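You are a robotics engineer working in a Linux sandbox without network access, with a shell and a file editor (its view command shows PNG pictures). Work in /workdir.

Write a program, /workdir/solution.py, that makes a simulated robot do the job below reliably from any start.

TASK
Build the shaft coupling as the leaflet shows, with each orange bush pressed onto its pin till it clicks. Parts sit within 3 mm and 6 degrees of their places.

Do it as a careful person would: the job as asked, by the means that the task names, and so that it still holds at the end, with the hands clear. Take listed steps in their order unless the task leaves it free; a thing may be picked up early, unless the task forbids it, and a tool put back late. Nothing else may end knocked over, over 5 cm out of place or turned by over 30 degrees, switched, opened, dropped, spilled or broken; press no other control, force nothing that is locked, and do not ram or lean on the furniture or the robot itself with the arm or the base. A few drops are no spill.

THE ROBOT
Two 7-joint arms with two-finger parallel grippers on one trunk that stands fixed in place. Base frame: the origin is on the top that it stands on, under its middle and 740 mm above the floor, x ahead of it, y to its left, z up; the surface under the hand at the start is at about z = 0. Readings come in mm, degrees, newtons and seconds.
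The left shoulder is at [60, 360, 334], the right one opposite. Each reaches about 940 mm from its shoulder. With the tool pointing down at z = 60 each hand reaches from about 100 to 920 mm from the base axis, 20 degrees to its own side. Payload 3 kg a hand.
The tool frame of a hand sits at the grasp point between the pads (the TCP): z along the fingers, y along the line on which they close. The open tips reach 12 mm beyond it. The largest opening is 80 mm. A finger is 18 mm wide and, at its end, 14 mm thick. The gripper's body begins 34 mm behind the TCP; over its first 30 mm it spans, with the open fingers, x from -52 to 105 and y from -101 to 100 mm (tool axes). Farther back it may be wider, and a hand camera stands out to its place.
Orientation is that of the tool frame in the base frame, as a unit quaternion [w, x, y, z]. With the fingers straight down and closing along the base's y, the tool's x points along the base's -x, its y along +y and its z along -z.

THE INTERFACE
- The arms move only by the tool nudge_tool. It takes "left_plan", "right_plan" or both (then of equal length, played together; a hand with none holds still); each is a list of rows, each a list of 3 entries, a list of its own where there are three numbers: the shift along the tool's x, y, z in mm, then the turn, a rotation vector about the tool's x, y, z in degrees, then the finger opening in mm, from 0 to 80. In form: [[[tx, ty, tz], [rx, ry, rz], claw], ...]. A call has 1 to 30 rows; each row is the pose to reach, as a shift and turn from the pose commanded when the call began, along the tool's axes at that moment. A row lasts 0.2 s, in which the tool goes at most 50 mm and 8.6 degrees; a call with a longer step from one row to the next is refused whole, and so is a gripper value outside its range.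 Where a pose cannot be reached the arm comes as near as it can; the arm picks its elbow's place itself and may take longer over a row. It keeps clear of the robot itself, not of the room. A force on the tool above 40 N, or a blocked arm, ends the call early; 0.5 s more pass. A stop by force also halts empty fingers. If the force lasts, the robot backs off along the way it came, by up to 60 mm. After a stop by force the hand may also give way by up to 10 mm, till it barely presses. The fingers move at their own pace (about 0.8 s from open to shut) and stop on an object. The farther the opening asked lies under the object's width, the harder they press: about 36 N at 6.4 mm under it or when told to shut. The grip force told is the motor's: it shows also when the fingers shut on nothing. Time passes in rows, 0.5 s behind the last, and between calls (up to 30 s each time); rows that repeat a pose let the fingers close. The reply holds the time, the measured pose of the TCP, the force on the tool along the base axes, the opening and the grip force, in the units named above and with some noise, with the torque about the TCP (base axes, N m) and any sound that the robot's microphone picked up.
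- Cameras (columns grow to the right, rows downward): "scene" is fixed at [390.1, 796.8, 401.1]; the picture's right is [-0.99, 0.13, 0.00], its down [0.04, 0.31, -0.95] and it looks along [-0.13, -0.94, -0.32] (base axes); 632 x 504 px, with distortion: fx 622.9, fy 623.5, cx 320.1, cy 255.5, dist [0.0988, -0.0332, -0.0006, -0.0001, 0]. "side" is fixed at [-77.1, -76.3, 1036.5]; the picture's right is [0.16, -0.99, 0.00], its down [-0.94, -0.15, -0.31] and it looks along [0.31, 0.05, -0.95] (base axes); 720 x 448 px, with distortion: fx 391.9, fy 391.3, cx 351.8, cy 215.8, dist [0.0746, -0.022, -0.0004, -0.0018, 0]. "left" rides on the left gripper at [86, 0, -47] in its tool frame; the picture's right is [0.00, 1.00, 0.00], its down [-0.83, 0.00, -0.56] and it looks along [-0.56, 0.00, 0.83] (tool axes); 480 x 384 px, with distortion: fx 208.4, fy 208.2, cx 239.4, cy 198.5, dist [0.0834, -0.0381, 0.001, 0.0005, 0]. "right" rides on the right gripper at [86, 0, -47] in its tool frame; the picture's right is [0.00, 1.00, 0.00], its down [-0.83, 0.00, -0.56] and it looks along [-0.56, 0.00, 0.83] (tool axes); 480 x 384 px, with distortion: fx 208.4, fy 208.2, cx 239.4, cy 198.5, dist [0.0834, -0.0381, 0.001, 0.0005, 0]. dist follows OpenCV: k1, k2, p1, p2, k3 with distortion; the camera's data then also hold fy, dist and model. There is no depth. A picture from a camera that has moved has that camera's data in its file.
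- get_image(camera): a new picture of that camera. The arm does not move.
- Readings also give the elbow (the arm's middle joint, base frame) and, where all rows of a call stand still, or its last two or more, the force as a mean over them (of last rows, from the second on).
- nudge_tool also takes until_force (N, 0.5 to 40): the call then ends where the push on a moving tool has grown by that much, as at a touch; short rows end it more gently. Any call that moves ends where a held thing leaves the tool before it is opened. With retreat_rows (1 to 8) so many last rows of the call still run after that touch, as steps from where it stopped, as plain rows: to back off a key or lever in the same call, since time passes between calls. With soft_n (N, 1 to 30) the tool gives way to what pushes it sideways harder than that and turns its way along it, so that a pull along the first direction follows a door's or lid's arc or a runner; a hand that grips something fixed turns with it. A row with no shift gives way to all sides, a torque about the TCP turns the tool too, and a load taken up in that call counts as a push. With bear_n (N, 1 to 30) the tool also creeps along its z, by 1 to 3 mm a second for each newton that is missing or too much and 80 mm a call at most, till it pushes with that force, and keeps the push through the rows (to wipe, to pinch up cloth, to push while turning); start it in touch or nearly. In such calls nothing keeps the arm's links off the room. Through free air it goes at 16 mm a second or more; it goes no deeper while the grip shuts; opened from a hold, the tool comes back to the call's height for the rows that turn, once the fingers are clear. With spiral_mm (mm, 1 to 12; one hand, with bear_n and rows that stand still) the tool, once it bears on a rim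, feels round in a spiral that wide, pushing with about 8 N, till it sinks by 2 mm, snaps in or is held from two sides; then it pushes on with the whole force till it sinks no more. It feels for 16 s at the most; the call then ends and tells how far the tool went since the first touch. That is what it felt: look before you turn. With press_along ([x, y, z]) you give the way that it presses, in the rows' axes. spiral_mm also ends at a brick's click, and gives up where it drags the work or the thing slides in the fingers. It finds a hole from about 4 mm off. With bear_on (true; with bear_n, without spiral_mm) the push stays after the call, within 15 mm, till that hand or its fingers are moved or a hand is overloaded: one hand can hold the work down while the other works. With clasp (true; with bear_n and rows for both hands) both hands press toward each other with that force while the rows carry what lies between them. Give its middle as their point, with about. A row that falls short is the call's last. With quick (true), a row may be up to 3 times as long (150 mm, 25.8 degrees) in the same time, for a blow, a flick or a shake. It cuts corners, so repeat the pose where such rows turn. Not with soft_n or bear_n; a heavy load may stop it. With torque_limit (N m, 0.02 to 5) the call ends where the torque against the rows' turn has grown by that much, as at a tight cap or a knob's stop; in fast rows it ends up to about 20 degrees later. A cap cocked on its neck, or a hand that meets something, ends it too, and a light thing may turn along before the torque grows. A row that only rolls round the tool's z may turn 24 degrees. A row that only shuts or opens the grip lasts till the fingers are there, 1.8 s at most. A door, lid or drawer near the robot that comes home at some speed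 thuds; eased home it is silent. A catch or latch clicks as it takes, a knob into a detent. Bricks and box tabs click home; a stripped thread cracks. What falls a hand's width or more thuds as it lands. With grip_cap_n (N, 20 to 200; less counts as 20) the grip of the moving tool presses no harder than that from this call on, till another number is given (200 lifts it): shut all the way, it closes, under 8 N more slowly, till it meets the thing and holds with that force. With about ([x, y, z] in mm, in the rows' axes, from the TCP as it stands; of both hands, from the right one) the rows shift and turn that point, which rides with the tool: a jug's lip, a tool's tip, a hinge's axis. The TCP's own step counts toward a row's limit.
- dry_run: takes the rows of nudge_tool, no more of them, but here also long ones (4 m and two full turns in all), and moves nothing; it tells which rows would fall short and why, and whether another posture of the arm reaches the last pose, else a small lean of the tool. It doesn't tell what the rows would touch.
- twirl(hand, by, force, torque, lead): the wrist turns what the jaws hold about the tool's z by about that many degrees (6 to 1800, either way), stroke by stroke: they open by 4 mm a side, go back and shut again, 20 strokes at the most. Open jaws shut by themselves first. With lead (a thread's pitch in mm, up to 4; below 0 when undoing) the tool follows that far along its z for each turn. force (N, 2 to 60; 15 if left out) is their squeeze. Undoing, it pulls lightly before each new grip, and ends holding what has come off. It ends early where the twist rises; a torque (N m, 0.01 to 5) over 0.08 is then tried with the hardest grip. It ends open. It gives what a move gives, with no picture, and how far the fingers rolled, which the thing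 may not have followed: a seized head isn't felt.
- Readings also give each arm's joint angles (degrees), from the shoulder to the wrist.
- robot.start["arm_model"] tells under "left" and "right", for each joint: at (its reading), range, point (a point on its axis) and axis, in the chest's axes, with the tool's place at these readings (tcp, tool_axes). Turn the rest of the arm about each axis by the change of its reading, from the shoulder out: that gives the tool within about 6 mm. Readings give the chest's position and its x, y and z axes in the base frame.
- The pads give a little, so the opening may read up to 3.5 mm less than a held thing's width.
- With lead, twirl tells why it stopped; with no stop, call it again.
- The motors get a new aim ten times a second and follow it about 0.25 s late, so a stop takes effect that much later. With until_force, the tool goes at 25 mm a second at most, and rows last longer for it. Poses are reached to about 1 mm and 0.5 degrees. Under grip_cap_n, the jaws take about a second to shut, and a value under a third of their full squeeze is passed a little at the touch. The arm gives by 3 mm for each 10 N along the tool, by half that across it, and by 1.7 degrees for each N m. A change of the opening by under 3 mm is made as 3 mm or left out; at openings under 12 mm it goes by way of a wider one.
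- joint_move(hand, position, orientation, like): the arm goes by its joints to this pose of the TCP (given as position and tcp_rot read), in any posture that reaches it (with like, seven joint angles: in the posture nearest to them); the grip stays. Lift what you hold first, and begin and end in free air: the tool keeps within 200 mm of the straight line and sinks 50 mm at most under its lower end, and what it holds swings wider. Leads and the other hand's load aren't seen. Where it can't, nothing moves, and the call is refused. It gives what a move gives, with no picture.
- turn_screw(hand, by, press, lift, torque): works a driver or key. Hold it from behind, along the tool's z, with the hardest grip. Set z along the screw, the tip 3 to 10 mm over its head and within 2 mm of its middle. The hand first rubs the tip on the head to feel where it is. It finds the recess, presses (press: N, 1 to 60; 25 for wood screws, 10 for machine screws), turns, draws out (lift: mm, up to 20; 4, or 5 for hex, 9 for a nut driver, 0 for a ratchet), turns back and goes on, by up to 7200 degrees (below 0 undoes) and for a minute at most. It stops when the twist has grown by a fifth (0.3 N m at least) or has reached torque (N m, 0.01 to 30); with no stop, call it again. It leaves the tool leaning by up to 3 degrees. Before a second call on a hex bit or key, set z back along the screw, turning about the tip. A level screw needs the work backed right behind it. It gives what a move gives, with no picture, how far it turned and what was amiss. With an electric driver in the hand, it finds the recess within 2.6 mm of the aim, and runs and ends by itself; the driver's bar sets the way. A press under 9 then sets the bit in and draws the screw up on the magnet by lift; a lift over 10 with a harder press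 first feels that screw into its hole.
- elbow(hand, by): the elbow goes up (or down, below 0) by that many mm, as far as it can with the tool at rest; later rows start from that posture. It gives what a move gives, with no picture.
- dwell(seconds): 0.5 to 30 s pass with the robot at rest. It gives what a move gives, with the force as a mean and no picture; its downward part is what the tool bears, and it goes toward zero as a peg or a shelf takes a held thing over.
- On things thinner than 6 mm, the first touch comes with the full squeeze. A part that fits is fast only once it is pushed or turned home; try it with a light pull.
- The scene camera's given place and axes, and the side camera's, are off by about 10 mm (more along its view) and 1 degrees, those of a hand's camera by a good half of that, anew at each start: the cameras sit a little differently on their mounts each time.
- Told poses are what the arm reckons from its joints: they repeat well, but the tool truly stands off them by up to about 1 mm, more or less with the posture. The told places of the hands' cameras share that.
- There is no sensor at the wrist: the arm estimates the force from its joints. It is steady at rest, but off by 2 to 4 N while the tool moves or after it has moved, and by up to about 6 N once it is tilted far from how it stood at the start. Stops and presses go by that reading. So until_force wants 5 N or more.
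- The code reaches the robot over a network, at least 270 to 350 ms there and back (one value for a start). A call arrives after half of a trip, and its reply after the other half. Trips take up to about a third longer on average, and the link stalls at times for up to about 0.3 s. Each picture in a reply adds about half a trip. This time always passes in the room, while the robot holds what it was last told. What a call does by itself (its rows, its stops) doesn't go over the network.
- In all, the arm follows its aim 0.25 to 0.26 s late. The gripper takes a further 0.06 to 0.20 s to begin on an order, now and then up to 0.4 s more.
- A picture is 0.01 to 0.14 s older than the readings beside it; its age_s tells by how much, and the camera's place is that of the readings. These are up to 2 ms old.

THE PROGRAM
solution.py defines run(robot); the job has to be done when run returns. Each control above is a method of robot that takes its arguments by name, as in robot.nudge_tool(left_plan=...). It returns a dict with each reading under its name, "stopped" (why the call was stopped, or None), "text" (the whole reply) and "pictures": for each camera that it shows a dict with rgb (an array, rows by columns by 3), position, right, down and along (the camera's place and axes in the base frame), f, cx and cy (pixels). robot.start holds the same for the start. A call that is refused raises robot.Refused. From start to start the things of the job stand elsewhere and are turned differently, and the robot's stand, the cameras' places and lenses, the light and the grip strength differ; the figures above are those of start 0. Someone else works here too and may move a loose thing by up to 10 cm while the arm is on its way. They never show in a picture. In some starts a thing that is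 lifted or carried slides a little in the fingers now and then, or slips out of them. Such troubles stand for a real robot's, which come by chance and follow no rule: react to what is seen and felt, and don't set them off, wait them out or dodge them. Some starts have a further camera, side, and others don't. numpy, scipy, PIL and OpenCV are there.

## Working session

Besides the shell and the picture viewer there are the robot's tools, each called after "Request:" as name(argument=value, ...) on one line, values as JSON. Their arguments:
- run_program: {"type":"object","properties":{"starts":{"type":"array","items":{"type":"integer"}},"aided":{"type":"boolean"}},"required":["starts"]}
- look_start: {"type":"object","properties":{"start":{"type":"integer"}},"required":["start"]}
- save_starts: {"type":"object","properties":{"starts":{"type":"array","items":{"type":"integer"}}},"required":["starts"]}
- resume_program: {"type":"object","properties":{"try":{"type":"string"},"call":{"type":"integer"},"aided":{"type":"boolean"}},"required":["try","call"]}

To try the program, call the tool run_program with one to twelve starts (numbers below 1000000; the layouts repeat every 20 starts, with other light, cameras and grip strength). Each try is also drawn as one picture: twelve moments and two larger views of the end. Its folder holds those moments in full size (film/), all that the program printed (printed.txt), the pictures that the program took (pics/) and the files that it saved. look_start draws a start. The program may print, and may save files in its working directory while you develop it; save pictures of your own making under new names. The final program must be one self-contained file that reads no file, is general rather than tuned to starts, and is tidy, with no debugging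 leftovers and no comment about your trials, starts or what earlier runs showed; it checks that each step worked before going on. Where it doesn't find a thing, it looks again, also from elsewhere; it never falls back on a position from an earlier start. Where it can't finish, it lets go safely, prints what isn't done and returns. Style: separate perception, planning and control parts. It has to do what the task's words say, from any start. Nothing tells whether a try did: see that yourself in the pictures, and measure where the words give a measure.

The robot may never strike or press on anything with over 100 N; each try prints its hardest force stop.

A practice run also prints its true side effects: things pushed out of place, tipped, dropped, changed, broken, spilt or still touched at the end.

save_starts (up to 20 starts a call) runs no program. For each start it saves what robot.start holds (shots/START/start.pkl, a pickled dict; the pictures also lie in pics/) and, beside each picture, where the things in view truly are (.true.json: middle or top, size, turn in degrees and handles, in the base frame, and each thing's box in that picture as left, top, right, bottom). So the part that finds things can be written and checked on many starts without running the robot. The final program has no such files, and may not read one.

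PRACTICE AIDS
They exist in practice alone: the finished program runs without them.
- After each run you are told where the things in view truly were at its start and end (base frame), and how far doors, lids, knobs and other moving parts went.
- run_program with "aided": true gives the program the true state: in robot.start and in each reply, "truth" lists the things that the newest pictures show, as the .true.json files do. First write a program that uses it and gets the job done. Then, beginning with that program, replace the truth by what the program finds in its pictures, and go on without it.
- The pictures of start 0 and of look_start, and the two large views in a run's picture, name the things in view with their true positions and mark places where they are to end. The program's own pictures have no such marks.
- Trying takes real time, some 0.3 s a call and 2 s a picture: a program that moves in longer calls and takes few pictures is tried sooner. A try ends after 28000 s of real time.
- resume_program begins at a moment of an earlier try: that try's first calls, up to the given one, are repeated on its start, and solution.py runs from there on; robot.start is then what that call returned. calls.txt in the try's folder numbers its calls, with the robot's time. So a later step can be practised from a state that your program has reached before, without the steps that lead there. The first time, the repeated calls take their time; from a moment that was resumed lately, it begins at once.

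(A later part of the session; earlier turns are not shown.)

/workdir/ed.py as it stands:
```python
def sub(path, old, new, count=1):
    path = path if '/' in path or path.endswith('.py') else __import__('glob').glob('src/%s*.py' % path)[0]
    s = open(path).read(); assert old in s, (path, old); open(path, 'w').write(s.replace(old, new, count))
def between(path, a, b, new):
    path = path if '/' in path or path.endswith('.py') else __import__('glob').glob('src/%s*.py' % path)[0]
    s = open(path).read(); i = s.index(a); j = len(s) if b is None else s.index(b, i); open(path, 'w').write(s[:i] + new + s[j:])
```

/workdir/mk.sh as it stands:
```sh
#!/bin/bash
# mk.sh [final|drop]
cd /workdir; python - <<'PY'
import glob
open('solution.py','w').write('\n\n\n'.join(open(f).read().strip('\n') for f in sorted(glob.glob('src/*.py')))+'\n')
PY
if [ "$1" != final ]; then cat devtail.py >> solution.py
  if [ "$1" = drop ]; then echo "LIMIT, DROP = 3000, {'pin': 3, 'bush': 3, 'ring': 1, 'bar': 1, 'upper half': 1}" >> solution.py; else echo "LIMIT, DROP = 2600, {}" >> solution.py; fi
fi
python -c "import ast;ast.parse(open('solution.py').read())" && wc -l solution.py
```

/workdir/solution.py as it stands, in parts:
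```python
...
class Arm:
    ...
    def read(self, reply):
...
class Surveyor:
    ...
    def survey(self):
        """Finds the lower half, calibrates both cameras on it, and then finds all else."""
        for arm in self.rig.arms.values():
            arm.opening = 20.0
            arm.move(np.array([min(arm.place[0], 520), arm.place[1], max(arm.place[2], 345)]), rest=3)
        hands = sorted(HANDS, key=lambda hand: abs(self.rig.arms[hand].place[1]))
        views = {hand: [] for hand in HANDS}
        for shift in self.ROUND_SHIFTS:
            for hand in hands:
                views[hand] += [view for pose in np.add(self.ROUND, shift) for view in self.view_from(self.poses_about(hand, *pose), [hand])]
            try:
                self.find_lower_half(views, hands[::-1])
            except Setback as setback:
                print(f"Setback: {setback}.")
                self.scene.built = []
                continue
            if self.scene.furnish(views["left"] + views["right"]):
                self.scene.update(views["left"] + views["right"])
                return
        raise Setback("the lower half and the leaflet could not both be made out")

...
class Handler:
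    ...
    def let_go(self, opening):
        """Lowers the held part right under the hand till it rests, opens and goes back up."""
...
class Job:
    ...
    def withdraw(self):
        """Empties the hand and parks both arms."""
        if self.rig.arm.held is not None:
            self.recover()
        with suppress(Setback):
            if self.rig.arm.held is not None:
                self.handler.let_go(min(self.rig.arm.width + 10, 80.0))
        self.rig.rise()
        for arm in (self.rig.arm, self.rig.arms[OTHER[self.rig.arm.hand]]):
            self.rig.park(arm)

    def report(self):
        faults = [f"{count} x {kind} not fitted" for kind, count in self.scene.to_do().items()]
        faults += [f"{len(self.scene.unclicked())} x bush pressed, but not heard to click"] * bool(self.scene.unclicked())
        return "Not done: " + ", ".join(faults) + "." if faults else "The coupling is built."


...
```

```bash
cd /workdir && cat src/00_head* src/10_geo* src/12_parts* src/21_fit*
```

```text
"""Builds the pin-and-bush shaft coupling of the leaflet.

Order of work: brass ring over the spigot, six drive pins, six bushes pressed
till they click, upper half over the bushes, line-up bar through both halves.

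The file has four parts: geometry, perception, planning and control.
Lengths are in mm, forces in N, and angles in radians unless a name says "deg".
"""
from collections import Counter
from contextlib import suppress
from copy import copy
from dataclasses import dataclass, replace
from enum import Enum
from itertools import chain, islice
from operator import itemgetter

import cv2
import numpy as np
from scipy import ndimage
from scipy.sparse.csgraph import dijkstra
from scipy.spatial.transform import Rotation

# =============================================================================
# Geometry
# =============================================================================

HANDS = ("left", "right")
SIDE, OTHER = {"left": 1, "right": -1}, {"left": "right", "right": "left"}
UP = np.array([0.0, 0.0, 1.0])
DOWN_POSE = np.diag([-1.0, 1.0, -1.0])


def unit(v):
    v = np.asarray(v, float)
    return v / np.maximum(np.linalg.norm(v, axis=-1, keepdims=True), 1e-12)


def wrap(angle, period=2 * np.pi):
    return (angle + period / 2) % period - period / 2


def axis_turn(angle, axis):
    """Rotation matrices about x (0), y (1) or z (2), for any array of angles."""
    angle = np.asarray(angle, float)
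    i, j = (axis + 1) % 3, (axis + 2) % 3
    out = np.zeros(angle.shape + (3, 3))
    out[..., axis, axis] = 1
    out[..., i, i] = out[..., j, j] = np.cos(angle)
    out[..., j, i] = np.sin(angle)
    out[..., i, j] = -out[..., j, i]
    return out


def rotvec_matrix(vector):
    return Rotation.from_rotvec(vector).as_matrix()


def matrix_rotvec(matrix):
    return Rotation.from_matrix(matrix).as_rotvec()


def tool_pose(yaw=0.0, pitch=0.0):
    """Fingers down, turned about the vertical; pitch above 0 lowers the camera's side."""
    return axis_turn(yaw, 2) @ axis_turn(-np.asarray(pitch, float), 1) @ DOWN_POSE


def yaw_of(rot):
    return np.arctan2(-rot[0, 1], rot[1, 1])


def frame_along(axis):
    """A rotation whose z is the given axis: the shortest turn from the vertical."""
    cross = np.cross(UP, axis)
    sine = np.linalg.norm(cross)
    if sine < 1e-9:
        return np.eye(3) if axis[2] > 0 else np.diag([1.0, -1.0, -1.0])
    return rotvec_matrix(cross / sine * np.arctan2(sine, axis[2]))


def heading(angle):
    angle = np.asarray(angle, float)
    return np.stack([np.cos(angle), np.sin(angle), np.zeros_like(angle)], -1)


def yaw_about_z(rot):
    return np.arctan2(rot[1, 0], rot[0, 0])

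@dataclass(frozen=True)
class Shape:
    """A turned part: its sections (radius, from, to) along its axis, from its foot up."""

    material: str
    sections: tuple
    bevel: float = 1.0
    bore: float = 0.0
    holes: float = 0.0

    @property
    def height(self):
        return self.sections[-1][2]

    @property
    def radius(self):
        return max(radius for radius, _, _ in self.sections)

    @property
    def rise(self):
        """By how much its axis climbs when it lies on its side."""
        return max(np.arctan2(radius - self.sections[0][0], start) for radius, start, _ in self.sections)

    @property
    def safe_lean(self):
        """A lean from which it surely settles on its foot."""
        return 0.6 * np.arctan2(self.sections[0][0], self.height / 2)


SHAPES = {
    "lower half": Shape("steel", ((49.7, 0.0, 50.0),), bevel=1.4, holes=6.1),
    "ring": Shape("brass", ((21.0, 0.0, 8.0),), bevel=0.4, bore=15.0),
    "pin": Shape("dark", ((6.0, 0.0, 15.0), (8.5, 15.0, 22.0), (4.0, 22.0, 40.0)), bevel=1.2),
    "bush": Shape("orange", ((9.5, 0.0, 18.0),), bevel=1.4, bore=4.3),
    "upper half": Shape("steel", ((49.5, 0.0, 18.0), (20.5, 18.0, 44.0)), bore=9.8, holes=10.1),
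    "bar": Shape("dark", ((9.5, 0.0, 75.0), (15.0, 75.0, 93.0))),
}
HOLE_CIRCLE, HOLE_PITCH = 35.0, np.pi / 3
STEPS = {"ring": 1, "pin": 6, "bush": 6, "upper half": 1, "bar": 1}
# Height of each part's foot when it is home, how far above that it first meets its seat,
# and within how much of home a light push has to end for the part to be in.
SEATS = {"ring": (50.0, 3.0, 1.6), "pin": (35.0, 15.0, 6.0), "bush": (57.0, 18.0, 7.0),
         "upper half": (58.0, 17.0, 3.5), "bar": (27.0, 75.0, 9.0)}
# A ring that lies farther than this from the middle has not gone over the spigot.
RING_PLAY = 1.6
# The leaflet's easel: its width, depth and height, and how far its board leans back per mm of height.
LEAFLET_SIZE, LEAFLET_LEAN = (420.0, 195.0, 268.0), 0.56
PLATE_SIZE = (130.0, 110.0)
TAB_HEIGHT, PLATE_HEIGHT, BOLT_HEIGHT, BOLT_INSET, BLOCK_SLACK = 7.0, 8.0, 16.0, 11.0, 2.0


@dataclass(eq=False)
class Part:
    """A part with the place of its foot; the z of its frame is its axis."""

    kind: str
    place: np.ndarray
    rot: np.ndarray

    @property
    def shape(self):
        return SHAPES[self.kind]

    @property
    def axis(self):
        return self.rot[:, 2]

    @property
    def middle(self):
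        return self.along(self.shape.height / 2)

    @property
    def upright(self):
        return self.axis[2] > np.cos(np.radians(20))

    @property
    def on_mat(self):
        """Whether it stands squarely on the mat."""
        return self.axis[2] > np.cos(np.radians(2)) and abs(self.place[2]) < 2

    @property
    def heights(self):
        """The heights of its lowest and its highest point."""
        lean = np.hypot(*self.axis[:2])
        rims = [self.along(end)[2] + side * radius * lean for radius, *ends in self.shape.sections for end in ends for side in (-1, 1)]
        return min(rims), max(rims)

    def along(self, height):
        return self.place + height * self.axis

    def to_base(self, points):
        return self.place + points @ self.rot.T

    def holes(self):
        """The middles of a coupling half's six holes, on the top of its flange."""
        return self.to_base(HOLE_CIRCLE * heading(np.arange(6) * HOLE_PITCH) + self.shape.sections[0][2] * UP)

    def pits(self):
        """Discs over a coupling half's holes and bore, which look as dark as a pin."""
        bore = self.along(self.shape.height)
        return [Cylinder(hole - UP, hole, self.shape.holes) for hole in self.holes()] + [Cylinder(bore - UP, bore + 8 * (self.kind == "lower half") * UP, 10)]

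    def spheres(self):
        """Spheres (x, y, z, radius) that wrap the part."""
        spheres = []
        for radius, low, high in self.shape.sections:
            if radius < 16:
                spheres += sphere_chain(self.along(low + radius / 2), self.along(high), radius + 1, int((high - low) / radius) + 2)
            else:
                size = max((high - low) / 2, 7)
                ring = (radius - size + 2) * heading(np.arange(12) * np.pi / 6) + (low + high) / 2 * UP
                spheres += [[*point, size + 1] for point in self.to_base(ring)]
        return np.array(spheres)

    def solids(self):
        if self.kind == "ring":
            corners = self.to_base(18.3 * heading(np.linspace(0, 2 * np.pi, 11)) + 4 * UP)
            return [Cylinder(1.1 * a - 0.1 * b, 1.1 * b - 0.1 * a, 4.2) for a, b in zip(corners, corners[1:])]
        return [Cylinder(self.along(a), self.along(b), radius) for radius, a, b in self.shape.sections]

    def moved(self, shift=np.zeros(3), turn=np.eye(3), pivot=None):
        pivot = self.middle if pivot is None else pivot
        return Part(self.kind, pivot + shift + turn @ (self.place - pivot), turn @ self.rot)

    def in_frame_of(self, place, rot):
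        """The part in the frame of a tool at that pose."""
        return Part(self.kind, (self.place - place) @ rot, rot.T @ self.rot)

    def seen_from(self, place, rot):
        """The reverse: a part given in the tool frame, in the base frame."""
        return Part(self.kind, place + rot @ self.place, rot @ self.rot)


def standing(kind, place, yaw=0.0):
    return Part(kind, np.array(place, float), axis_turn(yaw, 2))


def lying(kind, place, bearing):
    """A part at rest on its side, its middle above a place and its axis along a bearing."""
    shape = SHAPES[kind]
    foot, rise = shape.sections[0][0], shape.rise
    axis = np.cos(rise) * heading(bearing) + np.sin(rise) * UP
    back = shape.height / 2 * np.cos(rise) * heading(bearing)
    return Part(kind, np.asarray(place, float) - back + foot * np.cos(rise) * UP, frame_along(axis))


def solids_of(parts):
    return [solid for part in parts for solid in part.solids()]

def silhouette(part, eye, grow=0.0):
    """Points of a part's outline as seen from the eye, with their tangents and outward normals."""
    shape = part.shape
    shown = []
    for radius, low, high in shape.sections[-1:] if part.kind == "bar" else shape.sections:
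        inner = max(low, shape.bevel), min(high, shape.height - shape.bevel)
        shown.append((radius + grow, inner[0] - grow, inner[1] + grow))
        if inner != (low, high) and grow == 0:
            shown.append((radius - shape.bevel, low, high))
    eye_local = (eye - part.place) @ part.rot
    out = []
    for radius, low, high in shown:
        radial = heading(np.linspace(0, 2 * np.pi, int(16 + 1.2 * radius), endpoint=False))
        facing = radial @ eye_local > radius
        for height, sign in ((low, -1), (high, 1)):
            rim = radial[facing != (sign * (eye_local[2] - height) > 0)]
            out.append([radius * rim + height * UP, np.cross(UP, rim), rim + sign * UP])
        if np.hypot(*eye_local[:2]) > radius:
            grazing = np.arccos(radius / np.hypot(*eye_local[:2])) * np.array([-1, 1])
            sides = heading(np.arctan2(eye_local[1], eye_local[0]) + grazing)
            heights = np.linspace(low, high, int((high - low) / 3) + 3)[1:-1]
            sides, heights = np.repeat(sides, len(heights), 0), np.tile(heights, 2)[:, None]
            out.append([radius * sides + heights * UP, np.tile(UP, (len(sides), 1)), sides])
    points, tangents, normals = (np.concatenate(column) @ part.rot.T for column in zip(*out))
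    points += part.place
    own = [Cylinder(part.along(a), part.along(b), r) for r, a, b in shown]
    keep = ~shadowed(own, eye, points + 0.3 * unit(normals), depth=np.inf)
    return points[keep], tangents[keep], normals[keep]


def face_rims(part, eye, grow=0.0):
    """As silhouette, for the rims of a part's upper faces, where their bevels end: of its holes, bore and outside."""
    shape = part.shape
    circles = [(np.array([0, 0, top]), radius + grow, 1) for radius, _, top in shape.sections]
    if shape.bore:
        circles.append((np.array([0, 0, shape.height]), shape.bore - grow, -1))
    if shape.holes:
        circles += [(centre, shape.holes - grow, -1) for centre in (part.holes() - part.place) @ part.rot]
    out = []
    for centre, radius, sign in circles:
        radial = heading(np.linspace(0, 2 * np.pi, int(14 + radius), endpoint=False))
        out.append([centre - shape.bevel * UP + radius * radial, np.cross(UP, radial), sign * radial])
    points, tangents, normals = (np.concatenate(column) @ part.rot.T for column in zip(*out))
    points += part.place
    flange = (points - part.place) @ part.axis < shape.height - 5
    keep = ~(flange & shadowed(part.solids()[1:], eye, points, 1.5))
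    return points[keep], tangents[keep], normals[keep]


def outline(part, eye, grow=0.0):
    """The edges by which a part is known. Steel sides mirror the mat, so are left out."""
    return (face_rims if part.shape.material == "steel" else silhouette)(part, eye, grow)


def bush_detail(bush, view, solids):
    """How well (0 to 1) a view bears out a bush's axis, which its outline hardly shows.

    An end that faces the camera has the bore in it, and a side is evenly lit along the axis.
    """
    towards = unit(view.eye - bush.middle) @ bush.rot
    mouth = bush.along(bush.shape.height * (towards[2] > 0))
    if abs(unit(view.eye - mouth) @ bush.axis) >= 0.45 and view.sees(mouth[None], solids)[0]:
        circle = heading(np.arange(8) * np.pi / 4) @ bush.rot.T
        bore, face = view.project(mouth + 2.0 * circle), view.project(mouth + 6.3 * circle)
        darker = 1 - view.sample(view.brightness, bore).mean() / np.median(view.sample(view.brightness, face))
        return max(ramp(darker, 0.02, 0.2), ramp(view.sample(view.evidence["orange"], bore).mean(), 0.9, 0.6))
    around = heading(np.arctan2(towards[1], towards[0]) + np.linspace(-0.55, 0.55, 5))
    side = bush.to_base(bush.shape.radius * around[:, None] + np.linspace(3.5, 14.5, 5)[:, None] * UP)
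    if bush.upright or not view.sees(side.reshape(-1, 3), solids).all():
        return 1.0
    shades = view.sample(view.brightness, view.project(side))
    return ramp(shades.std(1).mean() / shades.mean(), 0.13, 0.01)


def likeness(part, views, solids):
    """How well a part explains the pictures (1 at best), and how many whole views of it that rests on."""
    total = weight = 0.0
    for view in views:
        if not view.in_frame(view.project(part.middle), -20):
            continue
        inner, outer = outline(part, view.eye, -2.0)[0], outline(part, view.eye, 3.0)[0]
        seen_in, seen_out = view.sees(inner, solids), view.sees(outer, solids)
        share = min(seen_in.mean(), seen_out.mean())
        if share > 0.25:
            evidence = view.evidence[part.shape.material]
            fill = view.sample(evidence, view.project(inner[seen_in])).mean()
            leak = view.sample(evidence, view.project(outer[seen_out])).mean()
            total += share * (fill - leak) * (0.3 + 0.7 * bush_detail(part, view, solids) if part.kind == "bush" else 1.0)
            weight += share
    return total / max(weight, 1e-9), weight


def edge_misses(part, view, solids, reach):
    """Outline points, how far (px) the picture's edge lies outside each, and its change per mm moved."""
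    points, tangents, normals = outline(part, view.eye)
    seen = view.sees(points, solids, 2.5)
    points, tangents, normals = points[seen], tangents[seen], normals[seen]
    pixels = view.project(points)
    slopes = (view.project(points[:, None] + 0.1 * np.eye(3)) - pixels[:, None]) / 0.1
    across = unit(np.einsum("ni,nij->nj", tangents, slopes)[:, ::-1] * [1, -1])
    gains = np.einsum("nij,nj->ni", slopes, across)
    sign = np.sign((gains * normals).sum(1))[:, None]
    steps = np.arange(-reach - 1.5, reach + 1.6, 0.25)
    profile = view.sample(view.edges[part.shape.material], pixels[:, None] + (sign * across)[:, None] * steps[:, None])
    fall = -4 * ndimage.gaussian_filter1d(profile, 2.5, axis=1, order=1)
    best = 5 + (fall * np.exp(-0.25 * (steps / reach) ** 2))[:, 5:-5].argmax(1)
    before, peak, after = (fall[np.arange(len(best)), best + k] for k in (-1, 0, 1))
    misses = steps[best] + 0.25 * np.clip(0.5 * (before - after) / np.minimum(before - 2 * peak + after, -1e-6), -1, 1)
    found = (peak > 0.05) & (peak >= before) & (peak >= after)
    return points[found], misses[found], (sign * gains)[found]


def robust_step(slopes, misses, sigmas, drift):
    """The change of the unknowns that best removes the misses, given their spreads and drift so far."""
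    prior = 1 / np.square(sigmas)
    weights = np.ones(len(misses))
    for scale in (2.0, 1.0, 0.6, 0.45, 0.45):
        weighted = slopes.T * weights
        step = np.linalg.solve(weighted @ slopes + np.diag(prior), weighted @ misses - prior * drift)
        weights = 1 / (1 + ((misses - slopes @ step) / scale) ** 2)
    return step


def twist_slopes(points, gains, pivot, basis):
    """How the misses change with a shift along, and a turn about, each axis of the basis."""
    return np.hstack([gains @ basis, np.cross(points - pivot, gains) @ basis])


ON_TABLE = (20, 20, 1e-4, 1e-6, 1e-6, 0.5)
RESTING = (20, 20, 0.4, 1e-6, 1e-6, 0.5)
LEVEL = (20, 20, 20, 1e-6, 1e-6, 0.5)
FREE = (20, 20, 20, 0.3, 0.3, 0.3)


def fit_group(parts, views, solids, sigmas=ON_TABLE, reaches=(4, 3, 2), basis=np.eye(3), pivot=None):
    """The parts moved as one onto their edges in the views; sigmas say how freely they shift and turn."""
    views = [view for view in views if view.in_frame(view.project(parts[0].middle), -30)]
    sigmas, drift = np.r_[sigmas, [0.3] * len(parts)], np.zeros(6 + len(parts))
    for reach in reaches if views else ():
        centre = parts[0].middle if pivot is None else pivot
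        slopes, misses = [], []
        for index, part in enumerate(parts):
            others = list(solids) + solids_of(other for other in parts if other is not part)
            for view in views:
                points, miss, gains = edge_misses(part, view, others, reach)
                # Blur and shadow thicken each part all round by an unknown amount.
                thicker = np.tile(np.arange(len(parts)) == index, (len(miss), 1))
                slopes.append(np.c_[twist_slopes(points, gains, centre, basis), thicker])
                misses.append(miss)
        step = robust_step(np.concatenate(slopes), np.concatenate(misses), sigmas, drift)
        parts = [part.moved(basis @ step[:3], rotvec_matrix(basis @ step[3:6]), centre) for part in parts]
        drift[:6] += step[:6]
    return parts


def fit_part(part, *args, **options):
    return fit_group([part], *args, **options)[0]


def fit_held(held, view, solids):
    """A held part (in the tool frame) as a view shows it; it is taken to slide mainly downward."""
    part, drops = held.seen_from(view.place, view.rot), np.arange(-6, 16.0)
    scores = np.array([likeness(part.moved(-drop * UP), [view], solids)[0] for drop in drops])
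    drop = drops[scores > scores.max() - 0.06].mean()
    if abs(drop) > 2.8 and scores.max() > max(scores[drops == 0] + 0.2, 0.5):
        part = part.moved(-drop * UP)
    if held.shape.holes:
        part = fit_part(part, [view], solids, (2, 2, 0.03, 0.01, 0.05, 0.1), basis=axis_turn(yaw_of(view.rot), 2), pivot=view.place)
    return part.in_frame_of(view.place, view.rot)


def calibrate(mount, sightings):
    """Corrects a camera's mount so that all views show the lower half in one place; returns that.

    Each sighting is a view, the lower half as that view alone puts it, and how
    far (mm) the arm's own reckoning of its place may be off against the first view.
    """
    flange = sightings[0][1]
    yaw = yaw_about_z(flange.rot)
    flange = standing(flange.kind, [*flange.place[:2], 0], yaw)
    marks = [view.project(standing(own.kind, own.place, yaw + wrap(yaw_about_z(own.rot) - yaw, HOLE_PITCH)).holes())
             for view, own, _ in sightings]
    sigmas = np.r_[[8] * 3, [0.02] * 3, 50, 50, 0.01, 1e-6, 1e-6, 1, np.repeat([s for _, _, s in sightings], 3)]
    drift = np.zeros(len(sigmas))
    for reach in (0, 0, 0, 4, 3, 2, 2):
        slopes, misses = [], []
        for index, (view, _, _) in enumerate(sightings):
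            own = slice(12 + 3 * index, 15 + 3 * index)
            seen = flange.moved(drift[own])
            points, miss, gains = edge_misses(seen, view, (), reach) if reach else point_misses(seen.holes(), view, marks[index])
            rows = np.zeros((len(miss), len(sigmas)))
            rows[:, :6] = -twist_slopes(points, gains, view.eye, view.rot)
            rows[:, 6:12] = twist_slopes(points, gains, flange.place, np.eye(3))
            rows[:, own] = gains
            slopes.append(rows)
            misses.append(miss)
        step = robust_step(np.concatenate(slopes), np.concatenate(misses), sigmas, drift)
        mount.offset, mount.turn = mount.offset + step[:3], rotvec_matrix(step[3:6]) @ mount.turn
        flange = flange.moved(step[6:9], rotvec_matrix(step[9:12]), flange.place)
        drift += step
    return flange


def point_misses(points, view, targets):
    """As edge_misses, for points whose places in the picture are known."""
    pixels = view.project(points)
    slopes = (view.project(points[:, None] + 0.1 * np.eye(3)) - pixels[:, None]) / 0.1
    return np.repeat(points, 2, 0), (targets - pixels).ravel(), slopes.transpose(0, 2, 1).reshape(-1, 3)
```

```bash
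cd /workdir && sed -n 1,226p src/34_grasp.py; cat src/42_handle*
```

```text
def finger_points(opening):
    """Points on the surface of both fingers, in the tool frame."""
    points = [[x, y, 12] for x in np.linspace(-9, 9, 5) for y in np.linspace(0, 14, 4)]
    for z, thick, half in ((6, 14.6, 9.2), (0, 15.3, 9.4), (-7, 16, 9.5), (-15, 21, 10), (-24, 26, 11), (-33, 31, 11.5)):
        points += [[x, y, z] for x in (-half, half) for y in np.linspace(0, thick, 4)]
        points += [[x, y, z] for x in (-half / 2, 0, half / 2) for y in (0, thick)]
    points = np.array(points) + [0, opening / 2, 0]
    return np.vstack([points, points * [1, -1, 1]])


# Spheres that follow the gripper's body closely: palm, camera with its rod, rear box and wrist.
BODY_SPHERES = np.array(
    [[x, y, -45, 12] for x in (-11, 0, 11) for y in np.linspace(-90, 90, 15)]
    + sphere_chain([0, -70, -72], [0, 70, -72], 32, 7)
    + [[x, y, z, 8] for x, z in ((92, -58), (98, -67), (83, -67)) for y in (-4, 4)]
    + sphere_chain([35, 0, -76], [78, 0, -68], 8, 5)
    + sphere_chain([-46, -36, -52], [-46, 36, -52], 8, 7) + sphere_chain([-32, -36, -46], [-32, 36, -46], 10, 6)
    + sphere_chain([-40, -33, -66], [-40, 33, -66], 14, 4)
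    + [[0, 0, -140, 48]] + [[x, y, -122, 30] for x in (-38, 38) for y in (-38, 38)], float)
PAD_CORNERS = np.array([[x, 0, z] for x in (-9, 9) for z in (12, -7)], float)
CAMERA_PLACE, CAMERA_ALONG = np.array([86.0, 0.0, -47.0]), unit([-0.56, 0.0, 0.83])

# How far above a part's foot the fingers end when they hold it, and how near the hand may come to the mat.
FINGER_FLOOR = {"ring": 2.5, "pin": 25.0, "bush": 4.5, "upper half": 26.0, "bar": 77.5}
LYING_BAR_FLOOR, MAT_GAP = 50.0, 2.5
STEEP = np.radians(40)
# Changes to a grip that may make room for it: spare opening, lift, shift toward the camera's side, and cost.
GRIP_VARIANTS = ((14, 0, 0, 0.0), (7, 0, 0, 0.2), (7, 3, 0, 1.6), (7, 0, 5, 2.0), (7, 0, -5, 2.0), (7, 6, 0, 3.5))


class Hold(Enum):
    """What a grip is good for."""

    FIT = "seating the part"
    STAND = "standing the part up on the mat"
    SHIFT = "moving the part as it lies"


@dataclass
class Reach:
    """A tool pose for the sake of a part, reached in a straight line from a hover pose above it."""

    part: Part
    place: np.ndarray
    rot: np.ndarray
    opening: float
    cost: float
    slanted: bool = False
    hold: Hold = Hold.FIT
    top: float = 0.0
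    hand: str = ""
    posture: np.ndarray = None

    @property
    def way_up(self):
        """The way back, per mm of height: straight up or, if slanted, as far along the fingers as is handy."""
        slope = self.rot[:2, 2] / self.rot[2, 2] * self.slanted
        return np.array([*slope / max(1.0, np.linalg.norm(slope) / 0.7), 1.0])

    @property
    def hover(self):
        return self.place + (self.top - self.place[2]) * self.way_up

    @property
    def held(self):
        return self.part.in_frame_of(self.place, self.rot)

    def onto(self, part):
        """The same reach for the part as it has been measured since."""
        turn = axis_turn(yaw_about_z(part.rot @ self.part.rot.T), 2)
        return replace(self, part=part, place=part.middle + turn @ (self.place - self.part.middle), rot=turn @ self.rot)

    def resembles(self, other):
        return np.linalg.norm(self.place - other.place) < 12 and np.trace(self.rot.T @ other.rot) > 1 + 2 * np.cos(0.35)


def hang(spheres, rot):
    """How far spheres in the tool frame reach below the TCP."""
    return (spheres[:, 3] - spheres[:, :3] @ rot[2]).max()


def grip_floor(part):
    return LYING_BAR_FLOOR if part.kind == "bar" and not part.upright else FINGER_FLOOR[part.kind]


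def grip_width(part):
    return next(2 * radius for radius, _, top in part.shape.sections if top > grip_floor(part))


def tilts(pitches_deg):
    """Each pitch with the ways to come in at it (upright or slanted) and what that costs."""
    return [(np.radians(pitch), slanted, 0.2 * slanted) for pitch in pitches_deg for slanted in (False, True)[:1 + (abs(pitch) > 10)]]


def square_place(part, rot):
    """Where the TCP stands to have the pads flat against the part's side, from its grip floor up."""
    return part.along(grip_floor(part) - (PAD_CORNERS @ rot.T @ part.axis).min())


def standing_grips(part):
    grips = []
    for pitch, slanted, cost in tilts((0, -10, 10, -20, 20, -30, 30, -38, -48, -58)):
        steep = abs(pitch) > STEEP
        for rot in frame_along(part.axis) @ tool_pose(np.radians(np.arange(0, 360, 15)), pitch):
            grips.append(Reach(part, square_place(part, rot), rot, grip_width(part), cost + 3.8 * abs(pitch) + 3 * steep,
                               slanted, Hold.STAND if steep else Hold.FIT))
    return grips


def lying_grips(part):
    """Grips from which a tilt of the hand stands the part up, and, as a last resort, any that get hold of it."""
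    grips, shape = [], part.shape
    for end in [part] + [part.moved(turn=rotvec_matrix(np.pi * UP))] * (part.kind == "bush"):
        yaw = np.arctan2(end.axis[1], end.axis[0])
        for turn, pitches, best in ((np.pi, (30, 26, 20, 10), 0.45), (0.0, (-46, -38, -30), -1.0)):
            for pitch, slanted, cost in tilts(pitches):
                rot = tool_pose(yaw + turn, pitch)
                grips.append(Reach(end, square_place(end, rot), rot, grip_width(end), cost + 9 * abs(pitch - best), slanted, Hold.STAND))
    for yaw in np.radians(np.arange(0, 360, 15)):
        along = abs(part.axis @ heading(yaw + np.pi / 2))
        width = shape.height * along + 2 * shape.radius * np.sqrt(1 - along ** 2)
        for pitch, slanted, cost in tilts((0, -20, 20, 30, -35, -46)) if width < 65 else ():
            grips.append(Reach(part, part.middle * [1, 1, 0], tool_pose(yaw, pitch), width,
                               cost + 7 + 6 * along * (1 - along) + 3.8 * abs(pitch), slanted, Hold.SHIFT))
    return grips


def pick_options(part):
    """The ways to take a part: each of its grips in each variant that still has enough of it between the pads."""
    bottom, top = part.heights
    options = []
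    for grip in (standing_grips if part.upright else lying_grips)(part.moved()):
        tips = (PAD_CORNERS @ grip.rot[2]).min()
        lowest = max(grip.place[2], MAT_GAP + max(bottom - tips, hang(BODY_SPHERES, grip.rot)))
        highest = (top - 5 if part.upright else part.middle[2] - 1) - tips
        for spare, lift, shift, cost in GRIP_VARIANTS:
            place = np.array([*grip.place[:2], lowest + lift]) + shift * unit(grip.rot[:, 0] * [1, 1, 0])
            if place[2] <= highest:
                hold = Hold.STAND if grip.hold is Hold.FIT and (lift > 3 or shift) else grip.hold
                options.append(replace(grip, place=place, opening=grip.opening + spare, cost=grip.cost + cost, hold=hold))
    return options


def between_pads(held):
    """A part in the tool frame as the shutting fingers leave it: in the middle, its axis along the pads."""
    axis = unit(held.axis * [1, 0, 1])
    turned = held.moved(turn=rotvec_matrix(np.cross(held.axis, axis)), pivot=held.along(-held.place @ held.axis))
    return turned.moved(-turned.place * [0, 1, 0])


def upright_pitch(held):
    """The tool's pitch at which the held part stands upright."""
    return np.arctan2(-held.axis[0], -held.axis[2])


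def seat_reach(held, seat, yaw, opening):
    """The reach, at about a yaw, that puts the held part into a seat with any holes in line."""
    rot = tool_pose(yaw, upright_pitch(held))
    if held.shape.holes:
        rot = axis_turn(wrap(yaw_about_z(seat.rot) - yaw_about_z(rot @ held.rot), HOLE_PITCH), 2) @ rot
    return Reach(seat, seat.place - rot @ held.place, rot, opening, 0.0)


def seat_options(held, seats, opening):
    """The ways to bring a held part into one of the seats."""
    turns = np.radians(np.arange(0, 360, 60 if held.shape.holes else 15))
    return [seat_reach(held, seat, yaw_about_z(seat.rot) + turn, opening) for seat in seats for turn in turns]


def rest_options(held, taken_by, spots, opening):
    """The ways to put a held part on the mat: upright, else so near it that it settles, else as it was taken."""
    pitches = [(np.arcsin(-taken_by.rot[2, 0]), 8.0)]
    if taken_by.hold is not Hold.SHIFT:
        upright = upright_pitch(held)
        shares = (0.0, 0.5, 1.0) if abs(upright) > STEEP else (0.0,)
        pitches += [(upright - np.sign(upright) * share * held.shape.safe_lean, 2 * share) for share in shares]
    options = []
    for index, spot in enumerate(spots):
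        for pitch, cost in pitches:
            for yaw in np.radians(np.arange(0, 360, 30)):
                rot = tool_pose(yaw, pitch)
                part = held.seen_from(np.zeros(3), rot)
                place = spot - part.middle * [1, 1, 0] - part.heights[0] * UP
                options.append(Reach(part.moved(place), place, rot, opening, cost + 0.2 * index))
    return options


def press_options(bush):
    """The ways to set both fingertips on a seated bush, beside its pin."""
    return [Reach(bush, bush.along(bush.shape.height + 12), tool_pose(yaw), 10.5, 0.0)
            for yaw in np.radians(np.arange(0, 360, 15))]


def view_options(point, bearing, solids):
    """Poses from which the hand's camera looks down on a point from a little to one side."""
    options = []
    for lean, height in ((80, 270), (150, 260), (10, 300), (240, 290)):
        eye = point * [1, 1, 0] + lean * heading(bearing) + height * UP
        blocked = shadowed(solids, eye, point[None] * [1, 1, 0] + 10 * UP, 10)[0]
        for yaw in np.radians(np.arange(0, 360, 30)):
            rot = tool_pose(yaw, np.radians(-25))
            place = eye - rot @ CAMERA_PLACE
            hidden = shadowed(finger_solids(place, rot, 20), eye, point[None] * [1, 1, 0], 12)[0]
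            aside = unit(point - eye) @ rot @ CAMERA_ALONG < np.cos(np.radians(35))
            options.append(Reach(None, place, rot, 20.0, abs(lean - 80) / 100 + 3 * blocked + 4 * (hidden or aside), top=place[2]))
    return options


class GraspPlanner:
    """Picks the best of a list of reaches: clear for the hand, and easy for the arm."""

    LEAST_GAP, AMPLE_GAP, BATCH = 1.5, 8.0, 48

    def __init__(self, motion, scene):
        self.motion, self.scene = motion, scene
        self.failed = []

    def crowding(self, solids, points, radii):
        """Least gap of each set of points, and by how much all solids together come too near."""
        gaps = np.array([clearance([solid], points, radii, self.AMPLE_GAP) for solid in solids])
        return gaps.min(0), (1 - gaps / self.AMPLE_GAP).sum(0)

    def roomy(self, options, load=None, without=(), least=LEAST_GAP):
        """The options in which the hand fits between the things, with their costs and hover heights."""


class Handler:
    """Takes single parts, seats them and puts them down, checking each move by eye and by touch."""

    TOUCH, CLICK_PUSH, FINGER_PUSH = 8.0, 24.0, 30.0
    # The pushes with which a part is tried in its seat, and the radii in which it then feels for it, try by try.
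    PUSHES = {"ring": (9.0,), "pin": (14.0, 20.0), "bush": (11.0, 16.0), "upper half": (12.0, 18.0), "bar": (12.0, 18.0)}
    FEEL_RADII, FEEL_PUSH = (0.0, 2.0, 3.5), 9.0

    def __init__(self, rig):
        self.rig, self.scene, self.planner = rig, rig.scene, rig.planner

    def take(self, part, choices, wary):
        """Picks a loose part up. If wary, any change on the bench near it is a setback."""
        reach = self.rig.go_over(choices)
        if reach is None:
            raise Setback(f"the hand could not be brought over the {part.kind}")
        arm, scene = self.rig.arm, self.scene
        arm.set_fingers(reach.opening)
        views = [arm.look()]
        if scene.gone(part, views):
            scene.loose.remove(part)
            raise Setback(f"the {part.kind} is not where it was")
        if wary and scene.differs(views[0]):
            raise Setback(f"the bench has changed near the {part.kind}")
        found = fit_part(reach.part, views, scene.solids(part))
        scene.refine(views[0])
        reach = reach.onto(found)
        if not self.planner.roomy([reach], without=[part], least=-0.5):
            raise Setback(f"the {part.kind} has less room than it seemed")
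        tips = reach.place[2] + (finger_points(reach.opening) @ reach.rot[2]).min()
        above = (found.heights[1] + 8 - tips) * reach.way_up
        for offset, step in ((above, 5.0), (0.0, 2.5)):
            in_line = reach.place + (arm.aim[2] - reach.place[2]) * reach.way_up
            if np.linalg.norm(arm.aim - in_line) > 1:
                arm.glide(in_line, reach.rot)
            arm.glide(reach.place + offset, reach.rot, step=step, until_force=self.TOUCH)
            views.append(arm.look())
            found = fit_part(found, views, scene.solids(part), RESTING if part.on_mat else FREE)
            latest, weight = likeness(found, views[-1:], scene.solids(part))
            if likeness(found, views, scene.solids(part))[0] < 0.45 or (latest < 0.25 and weight > 0.5):
                raise Setback(f"the {part.kind} is not where it seemed")
            if found.heights[0] < 2.5:
                found = found.moved(-found.heights[0] * UP)
            reach = reach.onto(found)
        if not arm.grip(found.in_frame_of(views[-1].place, views[-1].rot), reach):
            arm.set_fingers(reach.opening)
            raise Setback(f"the fingers missed the {part.kind}")
        scene.loose.remove(part)
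        self.rig.rise()

    def look_with_load(self):
        """A view with a part in the hand; corrects where that part sits between the fingers."""
        arm = self.rig.arm
        view = arm.look()
        arm.held = fit_held(arm.held, view, self.scene.solids())
        view.in_the_way += arm.held.seen_from(view.place, view.rot).solids()
        return view

    def line_up(self, reach, views, height):
        """Brings the held part's foot to a height right over its seat as the views show that; returns the reach for it."""
        arm = self.rig.arm
        reach = seat_reach(arm.held, self.scene.measure_seat(reach.part, views), yaw_of(reach.rot), reach.opening)
        arm.glide(reach.place + height * UP, reach.rot, step=5.0, until_force=self.TOUCH)
        for _ in range(2):
            miss = (reach.part.place - arm.carried.place) * [1, 1, 0]
            if np.abs(miss).max() > 0.6:
                arm.glide(arm.aim + miss)
        return reach

    def seat(self):
        """Brings the held part into a seat and lets go; tells whether the hand had room for that."""
        arm, scene, kind = self.rig.arm, self.scene, self.rig.arm.held.kind
        opening, depth = max(arm.width + 7, 16.0), SEATS[kind][1]
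        reach = self.rig.go_over(self.rig.choices(seat_options(arm.held, scene.seats(kind), opening), least=0.5))
        if reach is None:
            return False
        if arm.held.shape.holes:
            arm.glide(reach.hover + 60 * heading(yaw_of(reach.rot)))
        views = [self.look_with_load()]
        if arm.held.shape.holes:
            arm.glide(reach.hover)
        arm.clicked = False
        reach = self.line_up(reach, views, depth + 7)
        for radius in self.FEEL_RADII:
            reach, views = self.line_up(reach, views + [self.look_with_load()], depth + 4), []
            if self.push_in(reach, radius):
                break
            arm.move(arm.aim + (reach.place[2] + depth + 7 - arm.aim[2]) * UP, step=3.0)
        else:
            raise Setback(f"the {kind} does not go into its seat")
        if kind == "bush" and not arm.clicked:
            arm.lower(arm.place[2] - 10, self.CLICK_PUSH, step=1.0)
        if kind == "bush" and arm.clicked:
            scene.clicks.append(reach.part.place)
        arm.release(opening)
        self.rig.rise()
        return True

    def push_in(self, reach, radius):
        """Pushes the held part straight into its seat, and if it catches feels for the way; tells whether it went in."""
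        arm, kind = self.rig.arm, reach.part.kind
        home, slack = reach.place[2] - self.scene.flange.place[2], SEATS[kind][2]
        for force in self.PUSHES[kind]:
            arm.lower(home - 7, force)
            if arm.place[2] - home <= slack:
                return True
        if radius:
            arm.feel_for_hole(radius, self.FEEL_PUSH)
        return arm.place[2] - home <= slack

    def press(self, bush):
        """Presses a bush down its pin with the fingertips, till it clicks."""
        reach = self.rig.go_over(self.rig.choices(press_options(bush.moved()), without=self.scene.built))
        if reach is None:
            raise Setback("the hand could not be brought over a bush")
        arm = self.rig.arm
        arm.set_fingers(reach.opening)
        self.scene.measure_coupling([arm.look()])
        reach, arm.clicked = reach.onto(bush), False
        arm.glide(reach.place + 24 * UP, reach.rot, step=5.0, until_force=self.TOUCH)
        for force in (self.PUSHES["bush"][0], self.FINGER_PUSH):
            arm.lower(reach.place[2] - 12, force, step=1.0)
        if arm.clicked:
            self.scene.clicks.append(bush.place)
        self.rig.rise()

    def put_down(self, avoid=()):
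        """Puts the held part on a free spot of the mat, away from the places to avoid; returns that spot."""
        arm, scene = self.rig.arm, self.scene
        spots = scene.free_places(arm.held.kind, arm.place * [1, 1, 0], avoid)
        opening = min(max(arm.width + 10, 20.0), 80.0)
        choices = self.rig.choices(rest_options(arm.held, arm.taken_by, spots, opening))
        if arm.taken_by.hold is Hold.SHIFT:
            choices = sorted(islice(choices, 24), key=lambda reach: reach.cost + self.planner.next_grip_cost(reach.part))
        reach = self.rig.go_over(choices)
        if reach is None:
            raise Setback(f"there is no place to put the {arm.held.kind} down")
        self.look_with_load()
        self.let_go(reach.opening)
        return reach.part.middle

    def let_go(self, opening):
        """Lowers the held part right under the hand till it rests, opens and goes back up."""
        arm = self.rig.arm
        top, floor = arm.aim, arm.place[2] - arm.carried.heights[0]
        if arm.lower(floor + 8, self.TOUCH, step=5.0):
            arm.lower(floor - 1.5, 5.0, step=1.0)
        arm.release(opening)
        arm.move(top, step=15.0)
```

```bash
cd /workdir && cat src/30_kin* src/32_body* | cut -c1-200; python -m pyflakes --version; python -m pycodestyle --version; python -m black --version
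```

```text
# =============================================================================
# Planning
# =============================================================================

class Kinematics:
    """Forward and closed-form inverse kinematics of one arm."""

    ELBOW = np.array([82.5, 0.0, 316.0])
    FOREARM = np.array([-82.5, 0.0, 384.0])
    TOOL = np.array([-88.0, 0.0, 207.0])

    def __init__(self, start, hand):
        model = start["arm_model"][hand]
        self.shoulder = np.array(model["point"][0]) + np.array(start["chest position"]).round()
        mirror = np.sign(model["axis"][0][2])
        self.signs = np.array([mirror, 1, mirror, 1, mirror, 1, mirror])
        self.low, self.high = np.sort(np.radians(model["range"]) * self.signs[:, None], 1).T
        # The wrist is not to fold over: joint moves find no way back from there.
        self.low[4], self.high[4], self.low[5] = np.radians([-110, 110, -12])

    def from_reading(self, degrees):
        return np.radians(degrees) * self.signs

    def to_reading(self, q):
        return [float(a) for a in np.degrees(q * self.signs)]

    def frames(self, q):
        """(rotations, origins) of links 1 to 6 and of the tool, for postures (n, 7)."""
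        rot, place, out = np.eye(3), np.tile(self.shoulder, (len(q), 1)), []
        for joint in range(7):
            step = {3: self.ELBOW, 4: self.FOREARM, 6: self.TOOL}.get(joint)
            if step is not None:
                place = place + rot @ step
            rot = rot @ axis_turn(q[:, joint], 1 if joint % 2 else 2)
            out.append((rot, place))
        return out

    def margin(self, q):
        """How far the joint nearest to its end is from it."""
        return np.minimum(q - self.low, self.high - q).min(-1)

    def solve(self, place, rot, q7):
        """The four postures (n, 4, 7) for each pose and last joint angle; NaN where none."""
        rot6 = rot @ axis_turn(-q7, 2)
        reach = place - rot6 @ self.TOOL - self.shoulder
        upper, fore = np.linalg.norm(self.ELBOW), np.linalg.norm(self.FOREARM)
        kink = np.arctan2(self.ELBOW[0], self.ELBOW[2]) - np.arctan2(self.FOREARM[0], self.FOREARM[2])
        out = np.full((len(q7), 4, 7), np.nan)
        with np.errstate(invalid="ignore", divide="ignore"):
            q4 = kink + np.arccos(((reach ** 2).sum(-1) - upper ** 2 - fore ** 2) / (2 * upper * fore))
            in4 = axis_turn(-q4, 1) @ self.ELBOW + self.FOREARM
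            in6 = np.einsum("nji,nj->ni", rot6, reach)
            first = np.arcsin(-in6[:, 1] / in4[:, 0])
            for k, q5 in enumerate((first, wrap(np.pi - first))):
                q6 = np.arctan2(in4[:, 0] * np.cos(q5), in4[:, 2]) - np.arctan2(in6[:, 0], in6[:, 2])
                q6 = wrap(q6 - np.pi / 2) + np.pi / 2
                rot3 = rot6 @ axis_turn(-q6, 1) @ axis_turn(-q5, 2) @ axis_turn(-q4, 1)
                for m, s in enumerate((1, -1)):
                    q1 = np.arctan2(s * rot3[:, 1, 2], s * rot3[:, 0, 2])
                    q2 = s * np.arccos(np.clip(rot3[:, 2, 2], -1, 1))
                    q3 = np.arctan2(s * rot3[:, 2, 1], -s * rot3[:, 2, 0])
                    out[:, 2 * k + m] = np.stack([q1, q2, q3, q4, q5, q6, q7], -1)
        return out


# Spheres (x, y, z, radius) that wrap each link, in the frames of Kinematics.frames.
LINK_SPHERES = {
    1: sphere_chain([0, -72, 0], [0, 72, 0], 58, 3) + sphere_chain([0, 0, 75], [0, 0, 235], 58, 4),
    2: sphere_chain([82, -52, 316], [82, 52, 316], 57, 3) + [[40, 0, 275, 55]],
    3: sphere_chain([-82, 0, 60], [-82, 0, 170], 57, 3) + [[-40, 0, 30, 55]],
    4: sphere_chain([0, -78, 0], [0, 78, 0], 50, 3) + sphere_chain([0, -75, -65], [0, -55, -165], 35, 3)
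    + sphere_chain([0, 75, -65], [0, 55, -165], 35, 3),
    5: sphere_chain([-88, 0, -30], [-88, 0, 20], 50, 2) + [[-45, 0, 0, 50]],
    6: [[0, 0, -140, 48]] + [[x, y, -122, 30] for x in (-42, 42) for y in (-42, 42)]
    + sphere_chain([0, -78, -84], [0, 78, -84], 33, 5) + sphere_chain([0, -84, -54], [0, 84, -54], 26, 6)
    + [[90, 0, -55, 22], [55, 0, -70, 12], [-40, 0, -70, 24]]
    + [[0, y, z, 15] for y in (-48, 0, 48) for z in (-22, 0)],
}


class ArmShape:
    """One arm as a set of spheres."""

    def __init__(self, kinematics):
        self.kinematics = kinematics
        self.local = {link: np.array(s, float) for link, s in LINK_SPHERES.items()}
        self.radii = np.concatenate([s[:, 3] for s in self.local.values()])
        self.links = np.concatenate([[link] * len(s) for link, s in self.local.items()])

    def centres(self, frames):
        return np.concatenate([frames[link][1][:, None] + s[:, :3] @ frames[link][0].transpose(0, 2, 1)
                               for link, s in self.local.items()], 1)


def sphere_gap(a, radii_a, b, radii_b):
    """Least gap between two sets of spheres, for each posture."""
    squares = (a ** 2).sum(-1)[:, :, None] + (b ** 2).sum(-1)[:, None] - 2 * a @ b.transpose(0, 2, 1)
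    return (np.sqrt(np.maximum(squares, 0)) - radii_a[:, None] - radii_b).min((1, 2))
python3.13: No module named pyflakes
python3.13: No module named pycodestyle
python3.13: No module named black
```

```bash
cd /workdir && cat > e.py <<'EOF'
from ed import *
sub('43','''        with suppress(Setback):
            if self.rig.arm.held is not None:
                self.handler.let_go(min(self.rig.arm.width + 10, 80.0))
''','''        while self.rig.arm.held is not None:
            with suppress(Setback):
                self.handler.let_go(min(self.rig.arm.width + 10, 80.0))
''')
sub('43','''    except Setback as setback:
        print(f"Stopped: {setback}.")
    job.withdraw()
    print(job.report())''','''    except (Setback, robot.Refused) as trouble:
        print(f"Stopped: {trouble}.")
    finally:
        job.withdraw()
        print(job.report())''')
EOF
python e.py; ./mk.sh final; cat > lint.py <<'EOF'
import ast,re,sys,collections
src=open('solution.py').read(); T=ast.parse(src)
uses=collections.Counter()
for n in ast.walk(T):
    if isinstance(n,ast.Name) and isinstance(n.ctx,ast.Load): uses[n.id]+=1
    if isinstance(n,ast.Attribute) and isinstance(n.ctx,ast.Load): uses[n.attr]+=1
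    if isinstance(n,ast.keyword): uses['kw:%s'%n.arg]+=1
defs=set()
for n in ast.walk(T):
    if isinstance(n,(ast.FunctionDef,ast.ClassDef)): defs.add(n.name)
    if isinstance(n,(ast.Import,ast.ImportFrom)): defs|={(a.asname or a.name) for a in n.names}
    if isinstance(n,ast.Name) and isinstance(n.ctx,ast.Store): defs.add(n.id)
    if isinstance(n,ast.Attribute) and isinstance(n.ctx,ast.Store): defs.add(n.attr)
print('unused',sorted(d for d in defs if not uses[d] and not d.startswith('_')))
for f in ast.walk(T):
    if isinstance(f,ast.FunctionDef):
        loads={n.id for n in ast.walk(f) if isinstance(n,ast.Name) and isinstance(n.ctx,ast.Load)}
        st={n.id for n in ast.walk(f) if isinstance(n,ast.Name) and isinstance(n.ctx,ast.Store)}|{a.arg for a in f.args.args}
        u=st-loads-{'_','self'}
        if u: print('local unused',f.name,u)
import builtins
print('undefined',sorted({n.id for n in ast.walk(T) if isinstance(n,ast.Name)}-defs-set(dir(builtins))-{a.arg for n in ast.walk(T) if isinstance(n,ast.arguments) for a in n.args+[x for x in (n.vararg,n.kwarg) if x]}-{n.name for n in ast.walk(T) if isinstance(n,ast.ExceptHandler)}))
print('nodoc',[n.name for n in ast.walk(T) if isinstance(n,(ast.FunctionDef,ast.ClassDef)) and not ast.get_docstring(n) and n.name!='__init__' and n.end_lineno-n.lineno>4])
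print('long',collections.Counter(min(len(l)//10*10,160) for l in src.split('\n') if len(l)>100))
EOF
python lint.py; for f in src/*.py; do awk -v f=$f 'length>120{print substr(f,5,2)":"NR": "$0}' $f; done | wc -l
```

```text
2254 solution.py
unused ['run']
undefined []
nodoc ['standing_grips', 'run', 'distance', 'crossing', 'distort', 'read', 'check_grip', 'find_lower_half', 'build']
long Counter({100: 96, 110: 63, 120: 37, 130: 11, 140: 2, 150: 1})
45
```

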